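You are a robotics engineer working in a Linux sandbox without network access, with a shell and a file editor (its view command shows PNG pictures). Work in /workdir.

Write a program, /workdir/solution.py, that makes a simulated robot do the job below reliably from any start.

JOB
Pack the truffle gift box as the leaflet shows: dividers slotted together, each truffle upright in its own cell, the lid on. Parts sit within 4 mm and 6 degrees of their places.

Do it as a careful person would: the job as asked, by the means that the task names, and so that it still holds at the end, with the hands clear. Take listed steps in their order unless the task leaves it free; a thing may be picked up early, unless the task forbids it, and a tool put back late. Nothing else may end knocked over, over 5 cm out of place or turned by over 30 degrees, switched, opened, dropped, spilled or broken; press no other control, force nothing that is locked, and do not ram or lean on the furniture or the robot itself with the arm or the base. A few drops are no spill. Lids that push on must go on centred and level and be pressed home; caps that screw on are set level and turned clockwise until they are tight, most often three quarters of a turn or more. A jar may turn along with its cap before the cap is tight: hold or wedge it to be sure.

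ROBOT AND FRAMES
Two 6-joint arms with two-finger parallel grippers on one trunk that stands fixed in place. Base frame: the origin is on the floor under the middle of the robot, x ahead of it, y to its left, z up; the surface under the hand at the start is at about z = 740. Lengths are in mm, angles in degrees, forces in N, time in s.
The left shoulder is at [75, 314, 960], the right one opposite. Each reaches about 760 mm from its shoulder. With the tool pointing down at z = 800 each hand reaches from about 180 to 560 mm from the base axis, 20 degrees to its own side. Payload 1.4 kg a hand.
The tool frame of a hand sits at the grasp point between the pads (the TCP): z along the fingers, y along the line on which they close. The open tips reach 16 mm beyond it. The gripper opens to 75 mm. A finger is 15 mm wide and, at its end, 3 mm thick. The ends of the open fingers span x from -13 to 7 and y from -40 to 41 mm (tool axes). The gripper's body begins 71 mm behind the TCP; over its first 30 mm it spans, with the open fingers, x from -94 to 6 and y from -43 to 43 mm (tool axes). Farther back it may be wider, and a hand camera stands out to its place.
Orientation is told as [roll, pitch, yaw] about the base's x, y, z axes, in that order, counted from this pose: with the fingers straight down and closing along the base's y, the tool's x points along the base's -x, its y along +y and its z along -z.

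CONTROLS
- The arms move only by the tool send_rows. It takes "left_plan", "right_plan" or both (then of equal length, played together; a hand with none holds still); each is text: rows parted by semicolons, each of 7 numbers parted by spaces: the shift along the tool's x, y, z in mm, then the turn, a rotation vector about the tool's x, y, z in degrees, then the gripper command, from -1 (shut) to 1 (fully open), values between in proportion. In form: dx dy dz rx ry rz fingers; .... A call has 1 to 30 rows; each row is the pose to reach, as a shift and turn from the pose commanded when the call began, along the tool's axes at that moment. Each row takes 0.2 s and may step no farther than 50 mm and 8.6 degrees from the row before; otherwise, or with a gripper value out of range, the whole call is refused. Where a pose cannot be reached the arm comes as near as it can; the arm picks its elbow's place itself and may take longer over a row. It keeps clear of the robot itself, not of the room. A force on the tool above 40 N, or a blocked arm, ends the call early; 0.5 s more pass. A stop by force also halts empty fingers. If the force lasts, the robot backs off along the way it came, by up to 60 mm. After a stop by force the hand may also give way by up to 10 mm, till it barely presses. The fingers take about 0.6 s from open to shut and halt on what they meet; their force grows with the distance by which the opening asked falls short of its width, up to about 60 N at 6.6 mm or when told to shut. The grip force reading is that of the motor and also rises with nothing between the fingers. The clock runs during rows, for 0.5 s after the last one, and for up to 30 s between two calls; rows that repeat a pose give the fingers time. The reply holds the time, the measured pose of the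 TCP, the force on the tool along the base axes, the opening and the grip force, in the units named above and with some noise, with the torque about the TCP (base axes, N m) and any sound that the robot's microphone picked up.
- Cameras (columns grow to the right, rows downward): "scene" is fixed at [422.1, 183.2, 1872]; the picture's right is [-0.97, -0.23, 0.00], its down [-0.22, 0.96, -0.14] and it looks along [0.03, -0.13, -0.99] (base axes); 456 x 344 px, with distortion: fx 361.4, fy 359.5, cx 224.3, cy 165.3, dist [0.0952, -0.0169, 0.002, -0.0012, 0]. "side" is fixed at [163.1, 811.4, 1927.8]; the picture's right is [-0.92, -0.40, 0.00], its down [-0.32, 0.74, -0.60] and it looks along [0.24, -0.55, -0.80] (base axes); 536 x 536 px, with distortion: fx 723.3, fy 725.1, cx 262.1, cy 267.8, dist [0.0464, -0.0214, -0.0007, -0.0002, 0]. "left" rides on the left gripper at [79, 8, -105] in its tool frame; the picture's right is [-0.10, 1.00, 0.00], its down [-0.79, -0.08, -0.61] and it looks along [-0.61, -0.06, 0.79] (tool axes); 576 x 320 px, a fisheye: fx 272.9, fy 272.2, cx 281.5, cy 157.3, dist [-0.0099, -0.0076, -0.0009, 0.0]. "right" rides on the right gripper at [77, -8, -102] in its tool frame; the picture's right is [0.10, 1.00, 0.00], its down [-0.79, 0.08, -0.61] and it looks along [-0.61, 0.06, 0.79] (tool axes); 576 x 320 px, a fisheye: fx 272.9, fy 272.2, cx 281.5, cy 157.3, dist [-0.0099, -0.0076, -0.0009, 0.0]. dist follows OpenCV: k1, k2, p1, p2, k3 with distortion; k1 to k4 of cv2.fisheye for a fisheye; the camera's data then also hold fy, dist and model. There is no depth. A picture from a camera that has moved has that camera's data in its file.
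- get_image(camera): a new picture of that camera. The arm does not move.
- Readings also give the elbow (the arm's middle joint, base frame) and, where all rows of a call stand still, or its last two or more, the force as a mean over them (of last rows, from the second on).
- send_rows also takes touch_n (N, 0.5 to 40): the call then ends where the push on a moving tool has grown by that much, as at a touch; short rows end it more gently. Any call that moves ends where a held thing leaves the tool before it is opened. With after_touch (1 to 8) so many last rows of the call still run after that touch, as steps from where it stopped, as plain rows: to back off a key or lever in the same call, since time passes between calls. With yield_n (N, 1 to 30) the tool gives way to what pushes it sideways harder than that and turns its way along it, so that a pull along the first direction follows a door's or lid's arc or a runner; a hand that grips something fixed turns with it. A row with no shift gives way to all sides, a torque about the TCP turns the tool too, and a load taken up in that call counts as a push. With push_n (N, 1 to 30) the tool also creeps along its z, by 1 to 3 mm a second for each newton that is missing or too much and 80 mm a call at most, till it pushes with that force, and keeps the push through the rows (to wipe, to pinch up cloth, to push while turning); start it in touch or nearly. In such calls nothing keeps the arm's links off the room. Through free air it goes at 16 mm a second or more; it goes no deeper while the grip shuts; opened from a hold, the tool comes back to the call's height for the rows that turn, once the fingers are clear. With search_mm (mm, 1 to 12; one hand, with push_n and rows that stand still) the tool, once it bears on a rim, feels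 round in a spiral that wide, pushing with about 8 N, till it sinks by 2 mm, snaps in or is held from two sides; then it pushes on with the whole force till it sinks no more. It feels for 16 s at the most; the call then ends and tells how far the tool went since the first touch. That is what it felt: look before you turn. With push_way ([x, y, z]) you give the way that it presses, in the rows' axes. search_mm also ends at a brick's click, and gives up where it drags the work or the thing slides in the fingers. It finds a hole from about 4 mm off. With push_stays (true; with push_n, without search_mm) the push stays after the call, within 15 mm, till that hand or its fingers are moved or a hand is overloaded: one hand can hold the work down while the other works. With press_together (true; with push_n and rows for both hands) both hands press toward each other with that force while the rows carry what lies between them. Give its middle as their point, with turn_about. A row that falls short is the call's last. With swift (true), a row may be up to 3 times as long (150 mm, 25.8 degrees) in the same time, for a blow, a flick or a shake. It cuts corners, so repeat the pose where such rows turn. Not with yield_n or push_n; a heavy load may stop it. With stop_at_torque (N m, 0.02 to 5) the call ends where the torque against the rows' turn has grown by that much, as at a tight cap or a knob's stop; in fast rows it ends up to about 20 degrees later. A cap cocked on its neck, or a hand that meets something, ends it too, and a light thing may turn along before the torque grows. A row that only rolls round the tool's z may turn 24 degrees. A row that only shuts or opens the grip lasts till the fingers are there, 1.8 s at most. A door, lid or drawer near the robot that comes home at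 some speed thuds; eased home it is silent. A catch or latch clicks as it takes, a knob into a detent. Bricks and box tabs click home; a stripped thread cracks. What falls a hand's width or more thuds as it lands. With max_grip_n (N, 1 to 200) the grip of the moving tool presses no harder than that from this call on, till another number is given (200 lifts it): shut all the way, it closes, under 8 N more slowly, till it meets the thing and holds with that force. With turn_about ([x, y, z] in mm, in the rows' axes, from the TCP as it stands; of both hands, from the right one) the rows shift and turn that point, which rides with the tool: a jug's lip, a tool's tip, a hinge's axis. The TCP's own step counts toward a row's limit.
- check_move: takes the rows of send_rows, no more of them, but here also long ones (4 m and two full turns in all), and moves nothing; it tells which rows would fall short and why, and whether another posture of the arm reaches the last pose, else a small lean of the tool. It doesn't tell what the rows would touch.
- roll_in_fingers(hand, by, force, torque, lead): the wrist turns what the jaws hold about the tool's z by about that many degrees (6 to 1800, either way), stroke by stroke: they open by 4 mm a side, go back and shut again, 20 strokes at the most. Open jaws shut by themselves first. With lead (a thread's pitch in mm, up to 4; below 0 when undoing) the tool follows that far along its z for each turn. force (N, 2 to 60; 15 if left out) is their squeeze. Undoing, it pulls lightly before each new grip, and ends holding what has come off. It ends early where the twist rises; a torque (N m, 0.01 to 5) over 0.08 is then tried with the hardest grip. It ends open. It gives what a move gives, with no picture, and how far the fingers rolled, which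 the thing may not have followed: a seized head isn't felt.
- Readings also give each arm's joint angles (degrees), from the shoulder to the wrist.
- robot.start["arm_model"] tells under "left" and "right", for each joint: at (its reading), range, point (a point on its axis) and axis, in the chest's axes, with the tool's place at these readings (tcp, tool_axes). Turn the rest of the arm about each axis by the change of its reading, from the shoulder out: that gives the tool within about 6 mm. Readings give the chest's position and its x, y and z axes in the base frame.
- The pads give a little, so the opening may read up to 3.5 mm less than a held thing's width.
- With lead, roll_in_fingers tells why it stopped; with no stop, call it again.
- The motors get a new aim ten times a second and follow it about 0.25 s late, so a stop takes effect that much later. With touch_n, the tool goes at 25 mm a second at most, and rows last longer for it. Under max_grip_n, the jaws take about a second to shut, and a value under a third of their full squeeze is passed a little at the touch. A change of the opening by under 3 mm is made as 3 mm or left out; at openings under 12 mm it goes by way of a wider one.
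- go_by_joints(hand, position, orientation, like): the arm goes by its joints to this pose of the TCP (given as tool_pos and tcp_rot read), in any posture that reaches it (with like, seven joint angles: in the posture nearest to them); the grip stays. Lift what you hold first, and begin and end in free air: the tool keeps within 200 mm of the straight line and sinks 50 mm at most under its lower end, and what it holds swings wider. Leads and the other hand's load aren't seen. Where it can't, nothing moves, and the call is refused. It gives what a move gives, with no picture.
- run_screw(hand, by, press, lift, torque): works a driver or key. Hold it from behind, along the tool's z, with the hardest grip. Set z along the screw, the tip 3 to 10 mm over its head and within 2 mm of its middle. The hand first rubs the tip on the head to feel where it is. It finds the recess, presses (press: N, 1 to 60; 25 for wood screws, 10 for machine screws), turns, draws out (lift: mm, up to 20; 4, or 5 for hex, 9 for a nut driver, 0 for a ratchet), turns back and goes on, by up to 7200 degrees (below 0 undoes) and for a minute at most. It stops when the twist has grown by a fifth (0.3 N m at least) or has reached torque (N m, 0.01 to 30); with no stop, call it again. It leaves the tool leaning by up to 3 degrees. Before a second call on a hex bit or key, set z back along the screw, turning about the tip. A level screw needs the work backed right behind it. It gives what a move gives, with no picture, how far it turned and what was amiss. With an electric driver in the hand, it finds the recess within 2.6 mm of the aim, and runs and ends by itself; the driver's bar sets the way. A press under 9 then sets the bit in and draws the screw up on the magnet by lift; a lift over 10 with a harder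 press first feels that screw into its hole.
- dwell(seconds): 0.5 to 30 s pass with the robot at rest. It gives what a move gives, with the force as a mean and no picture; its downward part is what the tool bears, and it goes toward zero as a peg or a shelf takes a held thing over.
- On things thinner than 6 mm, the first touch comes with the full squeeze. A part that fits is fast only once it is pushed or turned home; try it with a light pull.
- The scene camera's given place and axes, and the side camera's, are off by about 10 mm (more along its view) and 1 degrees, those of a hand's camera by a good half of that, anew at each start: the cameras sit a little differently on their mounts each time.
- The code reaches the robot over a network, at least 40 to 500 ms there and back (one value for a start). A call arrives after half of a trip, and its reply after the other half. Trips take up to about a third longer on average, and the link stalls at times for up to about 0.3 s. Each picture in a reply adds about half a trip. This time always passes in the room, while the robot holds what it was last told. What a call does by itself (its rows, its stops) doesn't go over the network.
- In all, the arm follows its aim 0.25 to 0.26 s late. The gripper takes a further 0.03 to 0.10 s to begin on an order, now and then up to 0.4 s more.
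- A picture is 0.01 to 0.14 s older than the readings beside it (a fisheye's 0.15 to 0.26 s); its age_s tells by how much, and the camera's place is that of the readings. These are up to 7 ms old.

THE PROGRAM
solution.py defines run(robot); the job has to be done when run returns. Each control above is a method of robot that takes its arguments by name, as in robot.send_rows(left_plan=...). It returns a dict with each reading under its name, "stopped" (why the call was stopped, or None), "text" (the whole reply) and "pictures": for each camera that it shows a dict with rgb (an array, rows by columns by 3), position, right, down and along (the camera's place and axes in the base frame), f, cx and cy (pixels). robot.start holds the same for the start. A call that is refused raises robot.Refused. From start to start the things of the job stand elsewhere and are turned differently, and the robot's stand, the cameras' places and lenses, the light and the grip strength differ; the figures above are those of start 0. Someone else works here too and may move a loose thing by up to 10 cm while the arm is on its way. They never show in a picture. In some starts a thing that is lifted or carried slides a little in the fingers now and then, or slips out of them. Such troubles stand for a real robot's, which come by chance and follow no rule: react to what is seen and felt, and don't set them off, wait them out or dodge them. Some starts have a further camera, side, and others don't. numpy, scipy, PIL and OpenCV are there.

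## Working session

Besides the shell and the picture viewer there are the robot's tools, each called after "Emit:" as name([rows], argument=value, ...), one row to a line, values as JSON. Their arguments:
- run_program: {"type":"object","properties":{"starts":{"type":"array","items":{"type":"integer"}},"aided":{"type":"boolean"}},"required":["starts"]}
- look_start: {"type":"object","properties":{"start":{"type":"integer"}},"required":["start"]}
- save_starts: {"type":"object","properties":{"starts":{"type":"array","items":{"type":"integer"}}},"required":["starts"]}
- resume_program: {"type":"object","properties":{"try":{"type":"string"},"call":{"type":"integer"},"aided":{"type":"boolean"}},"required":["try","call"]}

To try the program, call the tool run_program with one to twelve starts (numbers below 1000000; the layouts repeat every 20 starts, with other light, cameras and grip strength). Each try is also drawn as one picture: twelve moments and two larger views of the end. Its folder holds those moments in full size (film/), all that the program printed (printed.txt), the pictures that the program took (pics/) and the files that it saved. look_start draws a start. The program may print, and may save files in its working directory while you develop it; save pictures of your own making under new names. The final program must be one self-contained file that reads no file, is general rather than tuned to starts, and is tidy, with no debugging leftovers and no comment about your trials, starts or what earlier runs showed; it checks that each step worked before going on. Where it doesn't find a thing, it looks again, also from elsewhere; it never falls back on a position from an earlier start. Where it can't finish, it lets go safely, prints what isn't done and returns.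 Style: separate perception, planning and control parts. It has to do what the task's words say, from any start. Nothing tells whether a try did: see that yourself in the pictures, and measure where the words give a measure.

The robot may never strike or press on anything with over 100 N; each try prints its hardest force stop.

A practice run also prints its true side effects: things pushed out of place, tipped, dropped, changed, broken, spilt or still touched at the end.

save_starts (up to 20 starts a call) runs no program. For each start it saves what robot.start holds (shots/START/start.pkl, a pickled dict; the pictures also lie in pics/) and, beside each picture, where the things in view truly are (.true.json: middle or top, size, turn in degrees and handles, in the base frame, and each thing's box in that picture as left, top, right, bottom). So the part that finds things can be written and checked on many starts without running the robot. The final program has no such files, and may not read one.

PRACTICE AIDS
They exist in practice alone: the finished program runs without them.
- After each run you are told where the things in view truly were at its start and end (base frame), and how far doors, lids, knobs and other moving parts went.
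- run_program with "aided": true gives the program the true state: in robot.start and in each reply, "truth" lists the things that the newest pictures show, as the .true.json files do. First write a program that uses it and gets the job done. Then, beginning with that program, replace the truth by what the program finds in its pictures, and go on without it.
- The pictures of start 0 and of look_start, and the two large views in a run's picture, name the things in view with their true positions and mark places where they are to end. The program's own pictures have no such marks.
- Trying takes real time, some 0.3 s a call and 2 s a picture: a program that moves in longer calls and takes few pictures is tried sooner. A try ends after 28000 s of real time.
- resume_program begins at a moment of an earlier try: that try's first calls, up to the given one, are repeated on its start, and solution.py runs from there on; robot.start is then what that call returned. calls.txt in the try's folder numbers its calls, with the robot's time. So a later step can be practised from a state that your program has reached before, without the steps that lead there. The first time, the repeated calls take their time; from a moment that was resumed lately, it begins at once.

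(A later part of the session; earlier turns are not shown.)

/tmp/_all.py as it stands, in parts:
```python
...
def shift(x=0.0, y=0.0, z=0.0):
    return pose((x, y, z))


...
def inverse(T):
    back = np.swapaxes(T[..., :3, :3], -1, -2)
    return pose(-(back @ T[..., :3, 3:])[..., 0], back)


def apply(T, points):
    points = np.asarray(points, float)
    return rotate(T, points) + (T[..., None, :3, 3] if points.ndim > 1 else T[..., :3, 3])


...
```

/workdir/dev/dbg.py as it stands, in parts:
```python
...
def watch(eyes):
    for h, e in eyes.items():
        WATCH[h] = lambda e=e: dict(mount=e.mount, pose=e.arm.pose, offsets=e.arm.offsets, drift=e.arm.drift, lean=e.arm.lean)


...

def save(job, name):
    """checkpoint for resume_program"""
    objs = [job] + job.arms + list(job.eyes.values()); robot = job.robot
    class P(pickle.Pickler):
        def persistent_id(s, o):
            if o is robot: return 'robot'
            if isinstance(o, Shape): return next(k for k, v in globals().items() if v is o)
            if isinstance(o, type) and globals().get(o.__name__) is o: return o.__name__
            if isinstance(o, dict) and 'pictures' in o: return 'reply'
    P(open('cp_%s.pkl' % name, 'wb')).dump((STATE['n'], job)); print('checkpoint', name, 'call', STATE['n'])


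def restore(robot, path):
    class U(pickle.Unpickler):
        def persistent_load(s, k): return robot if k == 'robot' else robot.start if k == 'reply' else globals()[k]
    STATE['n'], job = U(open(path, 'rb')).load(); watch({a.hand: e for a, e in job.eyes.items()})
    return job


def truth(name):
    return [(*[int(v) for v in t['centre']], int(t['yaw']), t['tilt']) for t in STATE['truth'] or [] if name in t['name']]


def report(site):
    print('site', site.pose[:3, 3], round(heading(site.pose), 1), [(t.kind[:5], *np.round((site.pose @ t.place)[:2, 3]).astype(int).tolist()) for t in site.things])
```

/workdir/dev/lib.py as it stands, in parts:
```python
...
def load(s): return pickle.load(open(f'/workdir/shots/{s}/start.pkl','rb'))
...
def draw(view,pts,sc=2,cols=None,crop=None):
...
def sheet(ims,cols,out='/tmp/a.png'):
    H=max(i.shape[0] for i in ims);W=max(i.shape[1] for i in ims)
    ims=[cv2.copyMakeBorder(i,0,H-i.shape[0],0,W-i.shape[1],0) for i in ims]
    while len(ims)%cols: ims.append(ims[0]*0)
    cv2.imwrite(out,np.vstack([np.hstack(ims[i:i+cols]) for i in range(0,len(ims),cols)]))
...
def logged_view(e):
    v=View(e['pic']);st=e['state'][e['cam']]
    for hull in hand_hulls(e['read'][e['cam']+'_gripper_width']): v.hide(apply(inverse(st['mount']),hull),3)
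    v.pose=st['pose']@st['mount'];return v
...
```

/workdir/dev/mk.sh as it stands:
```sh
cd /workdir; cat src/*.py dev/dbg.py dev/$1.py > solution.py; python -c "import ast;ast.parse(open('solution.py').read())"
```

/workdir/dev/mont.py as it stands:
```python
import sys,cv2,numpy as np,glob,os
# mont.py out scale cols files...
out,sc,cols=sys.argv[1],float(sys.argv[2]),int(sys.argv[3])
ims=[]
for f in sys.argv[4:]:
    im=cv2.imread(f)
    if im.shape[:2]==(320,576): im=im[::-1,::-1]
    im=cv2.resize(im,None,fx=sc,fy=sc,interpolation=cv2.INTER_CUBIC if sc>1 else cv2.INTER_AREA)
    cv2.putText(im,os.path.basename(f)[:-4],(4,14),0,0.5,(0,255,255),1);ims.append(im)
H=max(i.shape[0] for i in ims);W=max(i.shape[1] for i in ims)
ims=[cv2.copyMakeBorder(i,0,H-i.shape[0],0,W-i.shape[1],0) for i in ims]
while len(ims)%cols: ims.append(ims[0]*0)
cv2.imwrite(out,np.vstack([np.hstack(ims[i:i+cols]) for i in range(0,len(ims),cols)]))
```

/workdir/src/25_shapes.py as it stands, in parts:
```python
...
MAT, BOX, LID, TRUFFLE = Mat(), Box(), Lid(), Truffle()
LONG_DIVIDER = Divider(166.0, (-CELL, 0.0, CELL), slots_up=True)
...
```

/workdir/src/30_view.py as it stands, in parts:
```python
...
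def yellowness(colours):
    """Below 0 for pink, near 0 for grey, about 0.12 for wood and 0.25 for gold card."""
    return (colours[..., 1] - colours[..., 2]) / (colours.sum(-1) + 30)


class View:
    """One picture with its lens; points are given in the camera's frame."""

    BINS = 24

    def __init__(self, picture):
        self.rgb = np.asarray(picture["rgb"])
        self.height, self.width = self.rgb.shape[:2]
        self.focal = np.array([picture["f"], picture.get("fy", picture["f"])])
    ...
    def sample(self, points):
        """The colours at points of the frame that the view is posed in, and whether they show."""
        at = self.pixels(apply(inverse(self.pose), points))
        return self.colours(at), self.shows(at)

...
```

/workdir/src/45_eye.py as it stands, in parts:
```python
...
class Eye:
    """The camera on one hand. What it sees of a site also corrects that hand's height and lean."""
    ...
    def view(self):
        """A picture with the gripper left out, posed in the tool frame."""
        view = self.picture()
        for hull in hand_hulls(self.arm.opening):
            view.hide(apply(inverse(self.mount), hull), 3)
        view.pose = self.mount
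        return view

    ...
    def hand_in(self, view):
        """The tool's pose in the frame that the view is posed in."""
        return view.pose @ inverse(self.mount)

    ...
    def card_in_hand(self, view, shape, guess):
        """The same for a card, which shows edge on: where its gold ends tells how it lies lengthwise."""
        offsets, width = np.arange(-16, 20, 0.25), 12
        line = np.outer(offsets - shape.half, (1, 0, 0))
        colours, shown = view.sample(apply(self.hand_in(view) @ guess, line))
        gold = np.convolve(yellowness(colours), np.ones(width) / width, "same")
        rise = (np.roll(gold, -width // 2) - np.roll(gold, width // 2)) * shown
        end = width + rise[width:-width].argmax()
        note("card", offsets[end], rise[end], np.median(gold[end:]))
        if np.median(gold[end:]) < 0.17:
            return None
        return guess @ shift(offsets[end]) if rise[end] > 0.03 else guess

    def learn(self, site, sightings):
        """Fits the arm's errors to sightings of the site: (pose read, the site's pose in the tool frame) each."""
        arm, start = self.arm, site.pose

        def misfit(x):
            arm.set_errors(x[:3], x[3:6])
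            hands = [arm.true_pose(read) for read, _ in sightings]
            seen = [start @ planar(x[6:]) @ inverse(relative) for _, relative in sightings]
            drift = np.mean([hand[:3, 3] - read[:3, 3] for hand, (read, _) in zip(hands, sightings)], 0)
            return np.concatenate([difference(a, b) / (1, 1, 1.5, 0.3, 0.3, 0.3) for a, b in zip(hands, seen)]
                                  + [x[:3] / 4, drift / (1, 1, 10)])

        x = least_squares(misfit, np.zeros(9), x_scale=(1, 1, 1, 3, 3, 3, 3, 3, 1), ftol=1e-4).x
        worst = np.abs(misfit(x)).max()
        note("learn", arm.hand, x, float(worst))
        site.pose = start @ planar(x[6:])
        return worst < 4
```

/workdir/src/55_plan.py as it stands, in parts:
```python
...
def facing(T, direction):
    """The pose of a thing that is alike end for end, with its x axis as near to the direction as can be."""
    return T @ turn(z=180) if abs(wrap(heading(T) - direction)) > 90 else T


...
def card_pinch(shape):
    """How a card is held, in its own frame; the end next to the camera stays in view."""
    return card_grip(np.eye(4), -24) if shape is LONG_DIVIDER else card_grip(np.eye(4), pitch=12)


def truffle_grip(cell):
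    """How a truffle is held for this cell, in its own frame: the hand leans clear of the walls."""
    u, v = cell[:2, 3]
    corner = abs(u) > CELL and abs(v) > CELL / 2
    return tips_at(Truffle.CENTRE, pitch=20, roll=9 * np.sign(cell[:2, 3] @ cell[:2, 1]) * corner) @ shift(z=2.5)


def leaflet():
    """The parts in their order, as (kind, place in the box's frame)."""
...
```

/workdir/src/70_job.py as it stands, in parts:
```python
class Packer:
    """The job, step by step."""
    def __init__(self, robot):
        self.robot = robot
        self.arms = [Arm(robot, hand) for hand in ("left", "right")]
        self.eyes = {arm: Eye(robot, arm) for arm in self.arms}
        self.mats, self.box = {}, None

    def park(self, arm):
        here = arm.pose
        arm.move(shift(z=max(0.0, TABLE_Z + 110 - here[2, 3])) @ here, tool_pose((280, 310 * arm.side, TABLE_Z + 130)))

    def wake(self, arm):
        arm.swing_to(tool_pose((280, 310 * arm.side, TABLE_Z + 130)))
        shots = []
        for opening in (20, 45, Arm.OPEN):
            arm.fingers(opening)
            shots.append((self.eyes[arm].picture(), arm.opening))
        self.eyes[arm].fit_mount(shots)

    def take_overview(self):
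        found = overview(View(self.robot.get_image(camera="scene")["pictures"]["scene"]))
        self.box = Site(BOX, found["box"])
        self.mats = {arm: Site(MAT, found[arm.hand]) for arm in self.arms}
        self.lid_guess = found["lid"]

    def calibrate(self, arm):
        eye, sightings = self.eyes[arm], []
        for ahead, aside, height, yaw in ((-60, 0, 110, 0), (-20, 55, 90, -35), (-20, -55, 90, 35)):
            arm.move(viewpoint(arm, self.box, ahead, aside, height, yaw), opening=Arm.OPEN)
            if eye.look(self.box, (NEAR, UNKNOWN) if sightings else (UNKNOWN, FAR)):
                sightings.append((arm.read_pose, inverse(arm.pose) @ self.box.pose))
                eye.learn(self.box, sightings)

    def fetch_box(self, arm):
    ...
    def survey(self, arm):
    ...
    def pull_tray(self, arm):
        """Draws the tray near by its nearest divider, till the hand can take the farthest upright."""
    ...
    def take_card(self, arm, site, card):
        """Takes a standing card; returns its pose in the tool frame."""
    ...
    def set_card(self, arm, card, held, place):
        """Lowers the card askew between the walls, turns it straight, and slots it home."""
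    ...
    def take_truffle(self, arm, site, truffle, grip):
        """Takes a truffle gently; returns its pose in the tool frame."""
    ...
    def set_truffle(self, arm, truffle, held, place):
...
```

Emit:
run_program(starts=[13,8], aided=true)

```text
start 13: the program crashed; ended at 116 s after 71 calls; force stops 0; side effects: long divider is still touched; picture: runs/012_start13/film.png
truly, at the start (base frame, mm): gift box middle [558.0, 17.0, 759.0], turned -55.0 degrees; long divider middle [658.0, 350.0, 759.0], turned -90.0 degrees; long divider middle [698.0, 350.0, 759.0], turned -90.0 degrees; short divider middle [448.0, -275.0, 759.0], turned -90.0 degrees; short divider middle [483.0, -275.0, 759.0], turned -90.0 degrees; short divider middle [518.0, -275.0, 759.0], turned -90.0 degrees; carob truffle middle [468.0, 437.0, 763.0], turned -90.0 degrees; carob truffle middle [468.0, 379.0, 763.0], turned -90.0 degrees; carob truffle middle [468.0, 321.0, 763.0], turned -90.0 degrees; carob truffle middle [468.0, 263.0, 763.0], turned -90.0 degrees; coconut truffle middle [528.0, 437.0, 763.0], turned -90.0 degrees; coconut truffle middle [528.0, 379.0, 763.0], turned -90.0 degrees; coconut truffle middle [528.0, 321.0, 763.0], turned -90.0 degrees; coconut truffle middle [528.0, 263.0, 763.0], turned -90.0 degrees; raspberry truffle middle [588.0, 437.0, 763.0], turned -90.0 degrees; raspberry truffle middle [588.0, 379.0, 763.0], turned -90.0 degrees
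truly, at the end (base frame, mm): gift box middle [404.0, 17.0, 759.0], turned -88.0 degrees; long divider middle [382.0, 19.0, 814.0], turned -65.0 degrees; long divider middle [582.0, 343.0, 759.0], turned -91.0 degrees; short divider middle [448.0, -275.0, 759.0], turned -90.0 degrees; short divider middle [483.0, -275.0, 759.0], turned -90.0 degrees; short divider middle [518.0, -275.0, 759.0], turned -90.0 degrees; carob truffle middle [354.0, 434.0, 763.0], turned -91.0 degrees; carob truffle middle [353.0, 376.0, 763.0], turned -91.0 degrees; carob truffle middle [352.0, 318.0, 763.0], turned -91.0 degrees; carob truffle middle [351.0, 260.0, 763.0], turned -91.0 degrees; coconut truffle middle [414.0, 433.0, 763.0], turned -91.0 degrees; coconut truffle middle [413.0, 375.0, 763.0], turned -91.0 degrees; coconut truffle middle [412.0, 317.0, 763.0], turned -91.0 degrees; coconut truffle middle [411.0, 259.0, 763.0], turned -91.0 degrees; raspberry truffle middle [474.0, 432.0, 763.0], turned -91.0 degrees; raspberry truffle middle [473.0, 374.0, 763.0], turned -91.0 degrees
site [405.47  12.95 740.  ] 91.7 []
site [ 584.89 -281.96  740.  ] -0.4 [('short', 520, -282), ('short', 485, -281), ('short', 450, -281)]
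site [586.31 345.15 740.  ] 0.0 [('long ', 662, 345), ('long ', 702, 345), ('carob', 471, 258), ('carob', 471, 432), ('carob', 471, 316), ('carob', 471, 373), ('raspb', 590, 374), ('raspb', 590, 316), ('raspb', 590, 258), ('cocon', 531, 374), ('cocon', 531, 316), ('cocon', 532, 258), ('cocon', 532, 431)]
checkpoint pulled call 61
Traceback (most recent call last):
  File "solution.py", line 1356, in run
    try: main(Spy(robot))
         ~~~~^^^^^^^^^^^^
  File "solution.py", line 1406, in main
    job.set_card(arm, thing, job.take_card(arm, mat, thing), place)
    ~~~~~~~~~~~~^^^^^^^^^^^^^^^^^^^^^^^^^^^^^^^^^^^^^^^^^^^^^^^^^^^
  File "solution.py", line 1235, in set_card
    held = measured(self.see_box(arm, (shape, held)))
  File "solution.py", line 1225, in measured
    raise Trouble("dropped the " + card.kind)
<run_path>.Trouble: dropped the long divider

start 8: the program crashed; ended at 126 s after 71 calls; force stops 0; side effects: long divider is still touched; picture: runs/012_start8/film.png
truly, at the start (base frame, mm): gift box middle [546.0, 52.0, 759.0], turned -80.0 degrees; long divider middle [653.0, 345.0, 759.0], turned -92.0 degrees; long divider middle [693.0, 344.0, 759.0], turned -92.0 degrees; short divider middle [448.0, -275.0, 759.0], turned -90.0 degrees; short divider middle [483.0, -275.0, 759.0], turned -90.0 degrees; short divider middle [518.0, -275.0, 759.0], turned -90.0 degrees; carob truffle middle [466.0, 438.0, 763.0], turned -92.0 degrees; carob truffle middle [464.0, 380.0, 763.0], turned -92.0 degrees; carob truffle middle [462.0, 322.0, 763.0], turned -92.0 degrees; carob truffle middle [461.0, 264.0, 763.0], turned -92.0 degrees; coconut truffle middle [526.0, 436.0, 763.0], turned -92.0 degrees; coconut truffle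 middle [524.0, 378.0, 763.0], turned -92.0 degrees; coconut truffle middle [522.0, 320.0, 763.0], turned -92.0 degrees; coconut truffle middle [521.0, 262.0, 763.0], turned -92.0 degrees; raspberry truffle middle [586.0, 434.0, 763.0], turned -92.0 degrees; raspberry truffle middle [584.0, 376.0, 763.0], turned -92.0 degrees
truly, at the end (base frame, mm): gift box middle [410.0, 17.0, 759.0], turned -91.0 degrees; long divider middle [394.0, 9.0, 821.0], turned -68.0 degrees; long divider middle [582.0, 331.0, 759.0], turned -94.0 degrees; short divider middle [448.0, -275.0, 759.0], turned -90.0 degrees; short divider middle [483.0, -275.0, 759.0], turned -90.0 degrees; short divider middle [518.0, -275.0, 759.0], turned -90.0 degrees; carob truffle middle [358.0, 432.0, 763.0], turned -94.0 degrees; carob truffle middle [354.0, 374.0, 763.0], turned -94.0 degrees; carob truffle middle [351.0, 316.0, 763.0], turned -94.0 degrees; carob truffle middle [347.0, 258.0, 763.0], turned -94.0 degrees; coconut truffle middle [418.0, 428.0, 763.0], turned -94.0 degrees; coconut truffle middle [414.0, 370.0, 763.0], turned -94.0 degrees; coconut truffle middle [410.0, 313.0, 763.0], turned -94.0 degrees; coconut truffle middle [407.0, 255.0, 763.0], turned -94.0 degrees; raspberry truffle middle [478.0, 424.0, 763.0], turned -94.0 degrees; raspberry truffle middle [474.0, 367.0, 763.0], turned -94.0 degrees
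site [414.3    1.34 740.  ] 89.1 []
site [ 586.3  -294.98  740.  ] -0.2 [('short', 522, -295), ('short', 487, -295), ('short', 452, -295)]
site [577.71 339.85 740.  ] -1.9 [('long ', 653, 336), ('long ', 693, 334), ('carob', 465, 431), ('carob', 464, 372), ('carob', 462, 315), ('raspb', 581, 310), ('cocon', 520, 254), ('raspb', 579, 253), ('carob', 460, 257), ('cocon', 522, 312), ('cocon', 524, 371), ('raspb', 583, 368), ('raspb', 586, 426), ('cocon', 526, 428)]
checkpoint pulled call 61
Traceback (most recent call last):
  File "solution.py", line 1356, in run
    try: main(Spy(robot))
         ~~~~^^^^^^^^^^^^
  File "solution.py", line 1406, in main
    job.set_card(arm, thing, job.take_card(arm, mat, thing), place)
    ~~~~~~~~~~~~^^^^^^^^^^^^^^^^^^^^^^^^^^^^^^^^^^^^^^^^^^^^^^^^^^^
  File "solution.py", line 1235, in set_card
    held = measured(self.see_box(arm, (shape, held)))
  File "solution.py", line 1225, in measured
    raise Trouble("dropped the " + card.kind)
<run_path>.Trouble: dropped the long divider
```

```bash
cd /workdir; tail -n 3 runs/012_start13/notes.txt runs/012_start8/notes.txt | cut -c1-200; python - <<'E'
exec(open('dev/lib.py').read())
ims=[]
for r in('012_start13','012_start8'):
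    e=pickle.load(open(f'runs/{r}/log.pkl','rb'))[-1]
    v=logged_view(e);v.pose=e['state']['left']['mount']
    T=inverse(card_pinch(LONG_DIVIDER))
    off=np.arange(-16,20,1.)
    for yy in(0,):
        P=apply(T,np.outer(off-83,(1,0,0))+(0,yy,0));c,sh=v.sample(P)
        print(yellowness(c),sh.astype(int));print(c[::4].astype(int).tolist())
    ims.append(draw(v,apply(inverse(v.pose),P),4)[640:,1000:1500])
sheet(ims,2)
E
```

```text
==> runs/012_start13/notes.txt <==
  70  111 move left [372.58  36.4  835.33] [-1.6   2.65  1.42 -0.08 -0.13 -0.31] [-3.9  3.7  0.6] 1.80 None
  71  112 locate left Box 0.79 [-1.92  0.2   0.33 -4.73  0.66  0.11]
  71  113 card 1.75 0.05 0.17

==> runs/012_start8/notes.txt <==
  70  115 move left [384.03  21.46 839.33] [-0.12 -1.72  4.85 -0.69 -0.17 -0.77] [-3.6  3.4 -0.6] 1.50 None
  71  116 locate left Box 0.81 [ 8.66  6.37  0.02 -2.08  0.52  0.05]
  71  116 card -2.75 0.05 0.13
[0.08 0.07 0.07 0.08 0.08 0.08 0.08 0.07 0.07 0.07 0.09 0.1  0.1  0.1  0.1  0.1  0.11 0.13 0.15 0.16 0.17 0.18 0.17 0.17 0.16 0.16 0.16 0.16 0.17 0.17 0.17 0.17 0.17
 0.17 0.17 0.17] [1 1 1 1 1 1 1 1 1 1 1 1 1 1 1 1 1 1 1 1 1 1 1 1 1 1 1 1 1 1 1 1 1 1 1 1]
[[165, 136, 102], [217, 179, 134], [194, 166, 130], [50, 36, 22], [70, 51, 31], [200, 161, 79], [248, 209, 110], [246, 206, 108], [248, 211, 112]]
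[0.1  0.1  0.1  0.1  0.1  0.1  0.1  0.1  0.1  0.1  0.1  0.1  0.11 0.16 0.16 0.16 0.14 0.13 0.13 0.14 0.14 0.14 0.14 0.13 0.13 0.12 0.11 0.12 0.12 0.12 0.12 0.12 0.12
 0.12 0.11 0.11] [0 0 0 0 0 0 1 1 1 1 1 1 1 1 1 1 1 1 1 1 1 1 1 1 1 1 1 1 1 1 1 1 1 1 1 1]
[[95, 66, 44], [97, 68, 45], [114, 81, 53], [123, 87, 54], [254, 247, 151], [254, 253, 157], [254, 253, 165], [254, 253, 169], [254, 253, 169]]
```

View /tmp/a.png

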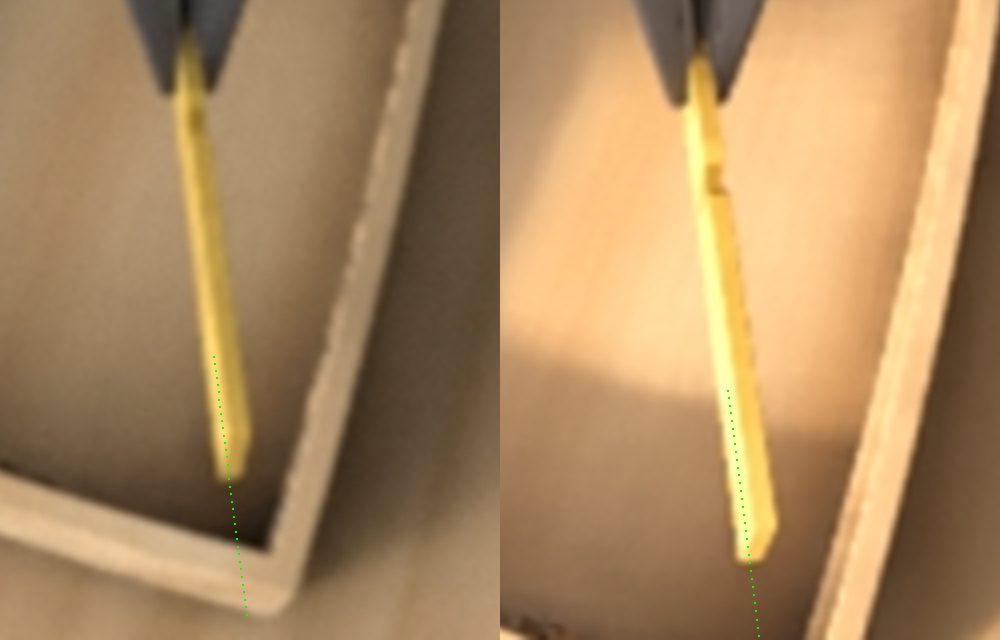

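```bash
cd /workdir; python - <<'E'
exec(open('/workdir/dev/ed.py').read()) if 0 else None
open('dev/ed.py','w').write('''
def sub(f,a,b):
    f='/workdir/'+f; s=open(f).read(); assert s.count(a)==1,(f,a,s.count(a)); open(f,'w').write(s.replace(a,b))
def cut(f,a,b,new):
    f='/workdir/'+f; s=open(f).read(); i=s.index(a); j=s.index(b,i) if b else len(s); open(f,'w').write(s[:i]+new+s[j:])
''')
exec(open('dev/ed.py').read())
sub('src/30_view.py','class View:','''def goldness(colours):
    """About 0.1 more for gold card than for wood or grey, even where it glares."""
    return colours @ (-1, 2, -1) / (colours.sum(-1) + 60)


class View:''')
cut('src/45_eye.py','        line = np.outer(offsets - shape.half','    def learn(','''        lines = np.outer(offsets - shape.half, (1, 0, 0)) + np.array([(0, 0, 0), (0, 6, 0), (0, -6, 0)])[:, None]
        colours, shown = view.sample(apply(self.hand_in(view) @ guess, lines))
        gold = np.convolve((1, -0.5, -0.5) @ goldness(colours), np.ones(width) / width, "same")
        rise = (np.roll(gold, -width // 2) - np.roll(gold, width // 2)) * shown[0]
        end = width + rise[width:-width].argmax()
        note("card", offsets[end], rise[end], np.median(gold[end:]))
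        if np.median(gold[end:]) < 0.03:
            return None
        return guess @ shift(offsets[end]) if rise[end] > 0.03 else guess

''')
E
python - <<'E'
exec(open('dev/lib.py').read())
def note(*a,**k): print(np.array(a[1:]))
for r,ns in(('012_start13',[71]),('012_start8',[71]),('011_start13',(79,81,83,85,97,106,108,110,112,114,116))):
  for e in pickle.load(open(f'runs/{r}/log.pkl','rb')):
    if e['n'] not in ns: continue
    v=logged_view(e);eye=Eye.__new__(Eye);v.pose=eye.mount=e['state']['left']['mount']
    print(r,e['n'],end=' ');eye.card_in_hand(v,LONG_DIVIDER,inverse(card_pinch(LONG_DIVIDER))@shift(-3*(r[2]=='1')))
E
```

```text
012_start13 71 [1.75 0.06 0.09]
012_start8 71 [-2.75  0.1   0.12]
011_start13 79 [-2.5   0.08  0.12]
011_start13 81 [-3.75  0.06  0.08]
011_start13 83 [-3.25  0.07  0.08]
011_start13 85 [-3.    0.05  0.06]
011_start13 97 [-4.75  0.06  0.07]
011_start13 106 [-1.    0.07  0.1 ]
011_start13 108 [-1.25  0.05  0.07]
011_start13 110 [-1.5   0.05  0.07]
011_start13 112 [0.25 0.06 0.07]
011_start13 114 [2.25 0.05 0.06]
011_start13 116 [9.   0.02 0.03]
```

```bash
cd /workdir; python - <<'E'
exec(open('dev/ed.py').read())
sub('src/70_job.py',"        self.mats, self.box = {}, None\n","        self.mats, self.box, self.working = {}, None, None\n        self.todo = leaflet()\n")
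sub('src/70_job.py',"    def park(self, arm):",'''    def prepare(self):
        left, right = self.arms
        self.wake(right)
        self.wake(left)
        self.take_overview()
        self.fetch_box(self.use(left))
        self.calibrate(left)
        self.calibrate(self.use(right))
        self.survey(right)
        self.survey(self.use(left))
        self.pull_tray(left)

    def transfer(self, kind, place):
        for arm in self.arms:
            if not any(thing.kind == kind for mat in self.mats.values() for thing in mat.things):
                self.survey(self.use(arm))
        arm, thing = min(((arm, thing) for arm, mat in self.mats.items() for thing in mat.things if thing.kind == kind),
                         key=lambda pair: (self.mats[pair[0]].pose @ pair[1].place)[0, 3])
        mat = self.mats[self.use(arm)]
        place = inverse(self.box.pose) @ facing(self.box.pose @ place, -45 * arm.side)
        if thing.shape is TRUFFLE:
            self.set_truffle(arm, thing, self.take_truffle(arm, mat, thing, truffle_grip(place)), place)
        else:
            thing.place = inverse(mat.pose) @ facing(mat.pose @ thing.place, -90 * arm.side)
            self.set_card(arm, thing, self.take_card(arm, mat, thing), place)

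    def use(self, arm):
        """Gives the work space to this arm."""
        if self.working not in (None, arm):
            self.park(self.working)
        self.working = arm
        return arm

    def park(self, arm):''')
cut('dev/dbg.py','def save(job','def truth(','''def save(job, name):
    """checkpoint for resume_program"""
    robot = job.robot
    class P(pickle.Pickler):
        def persistent_id(s, o):
            if o is robot: return 'robot'
            if isinstance(o, Shape): return next(k for k, v in globals().items() if v is o)
            if isinstance(o, type) and globals().get(o.__name__) is o: return o.__name__
            if isinstance(o, dict) and 'pictures' in o: return 'reply'
    P(open('cp_%s.pkl' % name, 'wb')).dump((STATE['n'], job)); note('checkpoint', name, 'call', STATE['n'])
    open('cp_%s.key' % name, 'w').write(repr(robot.last['left_tool_pos'] + robot.last['right_tool_pos']))


def restore(robot, path=None):
    import glob
    if path is None:
        here = np.array(list(robot.start['left_tool_pos']) + list(robot.start['right_tool_pos']))
        keys = sorted(glob.glob('/workdir/runs/*/cp_*.key'), reverse=True)
        path = min(keys, key=lambda k: round(np.abs(np.array(eval(open(k).read())) - here).max(), 2))[:-3] + 'pkl'
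    print('resumed', path)
    class U(pickle.Unpickler):
        def persistent_load(s, k): return robot if k == 'robot' else robot.start if k == 'reply' else globals()[k]
    STATE['n'], job = U(open(path, 'rb')).load(); watch({a.hand: e for a, e in job.eyes.items()})
    return job


''')
E
cat > dev/e8.py <<'E'


def main(robot):
    if robot.start['t'] > 1:
        job = restore(robot)
    else:
        job = Packer(robot); watch({a.hand: e for a, e in job.eyes.items()}); job.prepare()
    while job.todo:
        save(job, '%02d' % (17 - len(job.todo)))
        job.transfer(*job.todo[0]); job.todo.pop(0)
    save(job, '17')
E
sh dev/mk.sh e8
```

```text
(no output)
```

Emit:
run_program(starts=[13,8], aided=true)

```text
start 13: the program crashed; ended at 191 s after 120 calls; force stops 0; side effects: short divider is still touched; picture: runs/013_start13/film.png
truly, at the start (base frame, mm): gift box middle [558.0, 17.0, 759.0], turned -55.0 degrees; long divider middle [658.0, 350.0, 759.0], turned -90.0 degrees; long divider middle [698.0, 350.0, 759.0], turned -90.0 degrees; short divider middle [448.0, -275.0, 759.0], turned -90.0 degrees; short divider middle [483.0, -275.0, 759.0], turned -90.0 degrees; short divider middle [518.0, -275.0, 759.0], turned -90.0 degrees; carob truffle middle [468.0, 437.0, 763.0], turned -90.0 degrees; carob truffle middle [468.0, 379.0, 763.0], turned -90.0 degrees; carob truffle middle [468.0, 321.0, 763.0], turned -90.0 degrees; carob truffle middle [468.0, 263.0, 763.0], turned -90.0 degrees; coconut truffle middle [528.0, 437.0, 763.0], turned -90.0 degrees; coconut truffle middle [528.0, 379.0, 763.0], turned -90.0 degrees; coconut truffle middle [528.0, 321.0, 763.0], turned -90.0 degrees; coconut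 truffle middle [528.0, 263.0, 763.0], turned -90.0 degrees; raspberry truffle middle [588.0, 437.0, 763.0], turned -90.0 degrees; raspberry truffle middle [588.0, 379.0, 763.0], turned -90.0 degrees
truly, at the end (base frame, mm): gift box middle [403.0, 20.0, 759.0], turned -89.0 degrees; long divider middle [382.0, 20.0, 756.0], turned -89.0 degrees; long divider middle [424.0, 19.0, 756.0], turned -89.0 degrees; short divider middle [402.0, 19.0, 817.0], turned -155.0 degrees; short divider middle [483.0, -275.0, 759.0], turned -90.0 degrees; short divider middle [517.0, -275.0, 759.0], turned -90.0 degrees; carob truffle middle [354.0, 435.0, 763.0], turned -91.0 degrees; carob truffle middle [353.0, 377.0, 763.0], turned -91.0 degrees; carob truffle middle [352.0, 319.0, 763.0], turned -91.0 degrees; carob truffle middle [351.0, 261.0, 763.0], turned -91.0 degrees; coconut truffle middle [414.0, 434.0, 763.0], turned -91.0 degrees; coconut truffle middle [413.0, 376.0, 763.0], turned -91.0 degrees; coconut truffle middle [412.0, 318.0, 763.0], turned -91.0 degrees; coconut truffle middle [411.0, 260.0, 763.0], turned -91.0 degrees; raspberry truffle middle [474.0, 433.0, 763.0], turned -91.0 degrees; raspberry truffle middle [473.0, 375.0, 763.0], turned -91.0 degrees
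Traceback (most recent call last):
  File "solution.py", line 1395, in run
    try: main(Spy(robot))
         ~~~~^^^^^^^^^^^^
  File "solution.py", line 1440, in main
    job.transfer(*job.todo[0]); job.todo.pop(0)
    ~~~~~~~~~~~~^^^^^^^^^^^^^^
  File "solution.py", line 1140, in transfer
    self.set_card(arm, thing, self.take_card(arm, mat, thing), place)
    ~~~~~~~~~~~~~^^^^^^^^^^^^^^^^^^^^^^^^^^^^^^^^^^^^^^^^^^^^^^^^^^^^
  File "solution.py", line 1274, in set_card
    held = measured(self.see_box(arm, (shape, held)))
  File "solution.py", line 1264, in measured
    raise Trouble("dropped the " + card.kind)
<run_path>.Trouble: dropped the short divider

start 8: the program crashed; ended at 116 s after 64 calls; force stops 0; side effects: none; picture: runs/013_start8/film.png
truly, at the start (base frame, mm): gift box middle [546.0, 52.0, 759.0], turned -80.0 degrees; long divider middle [653.0, 345.0, 759.0], turned -92.0 degrees; long divider middle [693.0, 344.0, 759.0], turned -92.0 degrees; short divider middle [448.0, -275.0, 759.0], turned -90.0 degrees; short divider middle [483.0, -275.0, 759.0], turned -90.0 degrees; short divider middle [518.0, -275.0, 759.0], turned -90.0 degrees; carob truffle middle [466.0, 438.0, 763.0], turned -92.0 degrees; carob truffle middle [464.0, 380.0, 763.0], turned -92.0 degrees; carob truffle middle [462.0, 322.0, 763.0], turned -92.0 degrees; carob truffle middle [461.0, 264.0, 763.0], turned -92.0 degrees; coconut truffle middle [526.0, 436.0, 763.0], turned -92.0 degrees; coconut truffle middle [524.0, 378.0, 763.0], turned -92.0 degrees; coconut truffle middle [522.0, 320.0, 763.0], turned -92.0 degrees; coconut truffle middle [521.0, 262.0, 763.0], turned -92.0 degrees; raspberry truffle middle [586.0, 434.0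, 763.0], turned -92.0 degrees; raspberry truffle middle [584.0, 376.0, 763.0], turned -92.0 degrees
truly, at the end (base frame, mm): gift box middle [407.0, 18.0, 759.0], turned -91.0 degrees; long divider middle [541.0, 335.0, 759.0], turned -93.0 degrees; long divider middle [581.0, 334.0, 759.0], turned -93.0 degrees; short divider middle [448.0, -275.0, 759.0], turned -90.0 degrees; short divider middle [483.0, -275.0, 759.0], turned -90.0 degrees; short divider middle [518.0, -275.0, 759.0], turned -90.0 degrees; carob truffle middle [356.0, 431.0, 763.0], turned -93.0 degrees; carob truffle middle [353.0, 373.0, 763.0], turned -93.0 degrees; carob truffle middle [350.0, 315.0, 763.0], turned -93.0 degrees; carob truffle middle [348.0, 258.0, 763.0], turned -93.0 degrees; coconut truffle middle [416.0, 429.0, 763.0], turned -93.0 degrees; coconut truffle middle [413.0, 371.0, 763.0], turned -93.0 degrees; coconut truffle middle [410.0, 313.0, 763.0], turned -93.0 degrees; coconut truffle middle [408.0, 255.0, 763.0], turned -93.0 degrees; raspberry truffle middle [476.0, 426.0, 763.0], turned -93.0 degrees; raspberry truffle middle [473.0, 368.0, 763.0], turned -93.0 degrees
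Traceback (most recent call last):
  File "solution.py", line 1395, in run
    try: main(Spy(robot))
         ~~~~^^^^^^^^^^^^
  File "solution.py", line 1440, in main
    job.transfer(*job.todo[0]); job.todo.pop(0)
    ~~~~~~~~~~~~^^^^^^^^^^^^^^
  File "solution.py", line 1140, in transfer
    self.set_card(arm, thing, self.take_card(arm, mat, thing), place)
                              ~~~~~~~~~~~~~~^^^^^^^^^^^^^^^^^
  File "solution.py", line 1238, in take_card
    self.aim_at(arm, site, card, grip, (45, 14), 14)
    ~~~~~~~~~~~^^^^^^^^^^^^^^^^^^^^^^^^^^^^^^^^^^^^^
  File "solution.py", line 1212, in aim_at
    raise Trouble("lost sight of the " + thing.kind)
<run_path>.Trouble: lost sight of the long divider
```

```bash
cd /workdir; grep -E "offset|level|card " runs/013_start13/notes.txt | cut -c1-200; tail -n 9 runs/013_start8/notes.txt | cut -c1-200; python dev/mont.py /tmp/a.png 0.7 2 $(ls runs/013_start13/fit_1[12]*locate.jpg | tail -n 2) $(ls runs/013_start8/fit_*.jpg | tail -n 2)
```

```text
  73  111 card 8.25 0.06 0.09
  75  116 level [-0.04  0.04  3.55 -0.58 -0.63  0.  ] [(381, 19, 756, -64, 0), (582, 344, 759, -91, 0)]
  75  116 card 7.25 0.02 0.04
  77  120 offset [-0.11 -0.18 26.07 -0.2   0.3   1.27] [(403, 19, 759, -89, 0)] [(382, 19, 782, -88, 1), (582, 344, 759, -91, 0)]
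  79  123 offset [-0.12 -0.21 27.55 -0.32  0.27  0.07] [(403, 19, 759, -89, 0)] [(382, 19, 783, -89, 1), (582, 344, 759, -91, 0)]
  82  128 offset [-0.17 -0.34  0.5  -0.05  0.16  0.01] [(403, 19, 759, -89, 0)] [(382, 19, 756, -89, 1), (582, 344, 759, -91, 0)]
  95  146 card 0.50 0.05 0.08
  97  150 level [-0.01  0.01  1.2  -0.26 -0.43  0.  ] [(381, 19, 756, -89, 0), (423, 20, 756, -65, 0)]
  97  150 card 5.75 0.02 0.06
  99  156 offset [-0.8  -1.46 22.83 -0.78  0.16  1.04] [(403, 20, 759, -89, 0)] [(382, 20, 756, -89, 0), (423, 20, 780, -88, 1)]
 101  158 offset [-0.7  -1.07 26.88 -0.59  0.08 -0.15] [(403, 20, 759, -89, 0)] [(382, 20, 756, -89, 0), (423, 21, 783, -89, 1)]
 103  161 offset [-0.6  -0.22 29.57  0.29  0.21 -0.38] [(403, 20, 759, -89, 0)] [(382, 20, 756, -89, 0), (423, 21, 786, -90, 0)]
 106  167 offset [ 0.49  0.39 -0.27  0.39  0.24 -0.09] [(403, 20, 759, -89, 0)] [(382, 20, 756, -89, 0), (424, 19, 756, -89, 0)]
 120  189 card 1.00 0.04 0.03
  59   98 move left [537.87 337.86 771.3 ] [ 2.47 -0.32 -0.66 -0.2  -0.33 -0.73] [-5.6 -0.5  0.1] 18.10 None
  60   99 move left [536.75 336.5  812.87] [ 1.37 -1.72 -4.16 -0.22  0.27 -0.51] [-0.4  0.  -2.2] 18.10 None
  60   99 checkpoint 00 call 60
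  61  100 move left [540.39 360.9  823.24] [ 2.03 -0.97  1.26 -0.2  -0.4   0.17] [-2.6  0.1 -0.7] 14.10 None
  62  101 locate left Mat 0.93 [ 4.    1.54 -1.41 -0.04 -0.28  0.16]
  62  101 fit long divider 0.57 [ 3.84 -2.87 -0.01]
  63  102 move left [538.46 357.71 794.87] [-1.6  -0.04  3.85 -0.21 -0.16  0.38] [-1.2  0.3  0.8] 14.10 None
  64  104 locate left Mat 0.79 [ 0.32 -0.71 -0.16  0.63 -0.12 -0.11]
  64  104 fit long divider 0.38 [ 1.8  -0.07 -0.03]
```

View /tmp/a.png

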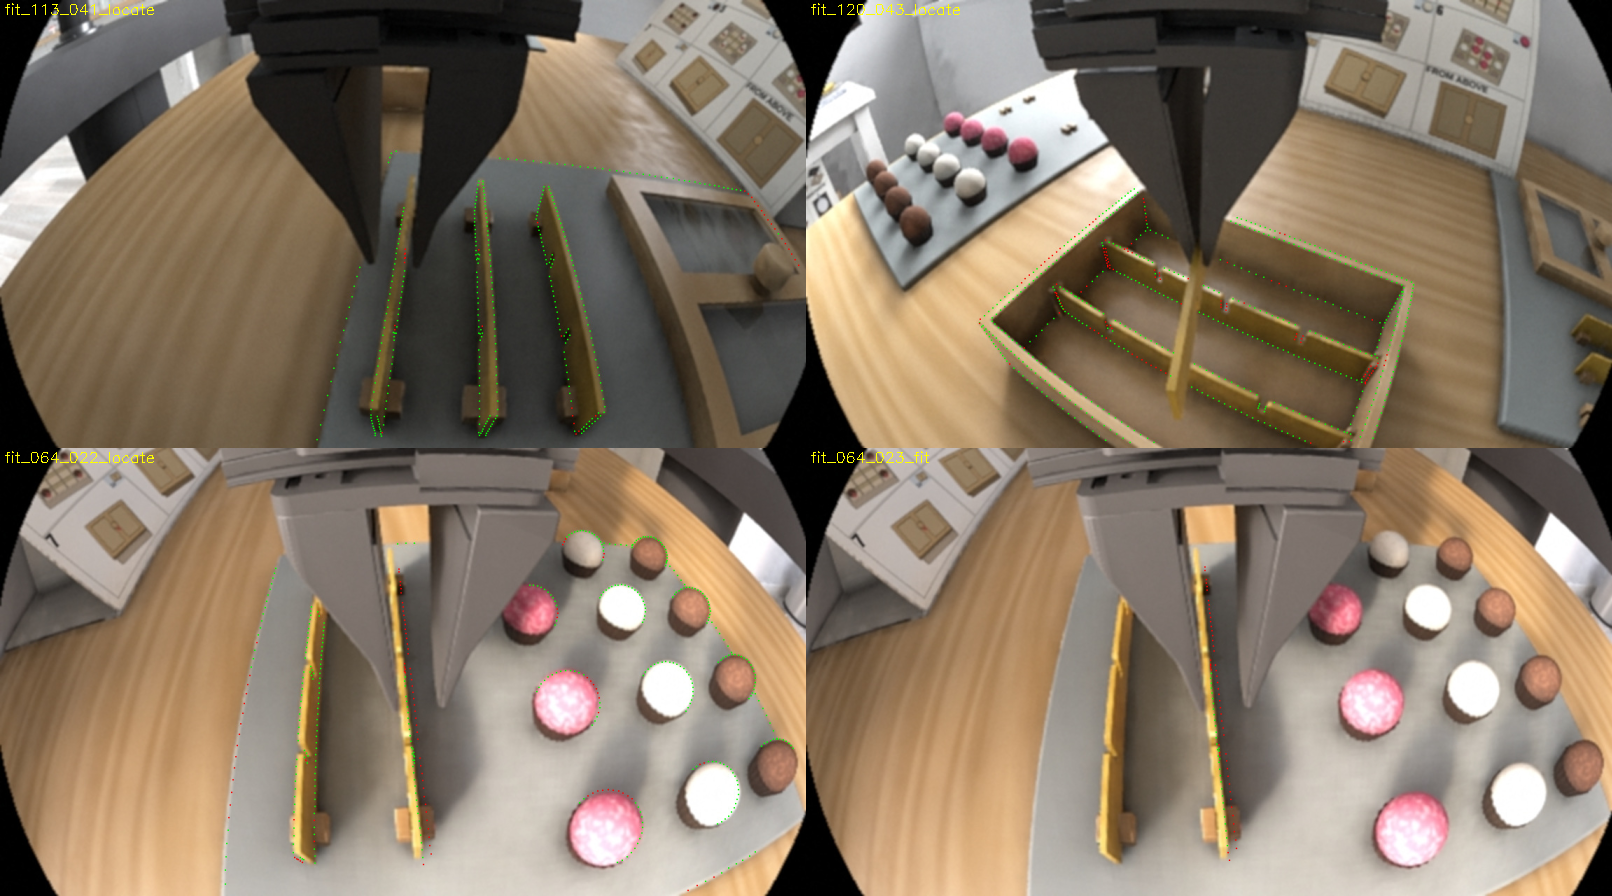

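```bash
cd /workdir; python - <<'E'
exec(open('dev/lib.py').read())
ims=[]
for r,ns in(('013_start13',(113,120,106,97)),('013_start8',(62,64))):
  for e in pickle.load(open(f'runs/{r}/log.pkl','rb')):
    if e['n'] not in ns: continue
    v=View(e['pic']);g=np.clip(80+1100*goldness(v.image),0,255).astype(np.uint8)
    ims.append(cv2.cvtColor(cv2.resize(g[::-1,::-1][40:,100:480],None,fx=1.4,fy=1.4,interpolation=cv2.INTER_CUBIC),cv2.COLOR_GRAY2BGR))
sheet(ims,3)
E
```

```text
(no output)
```

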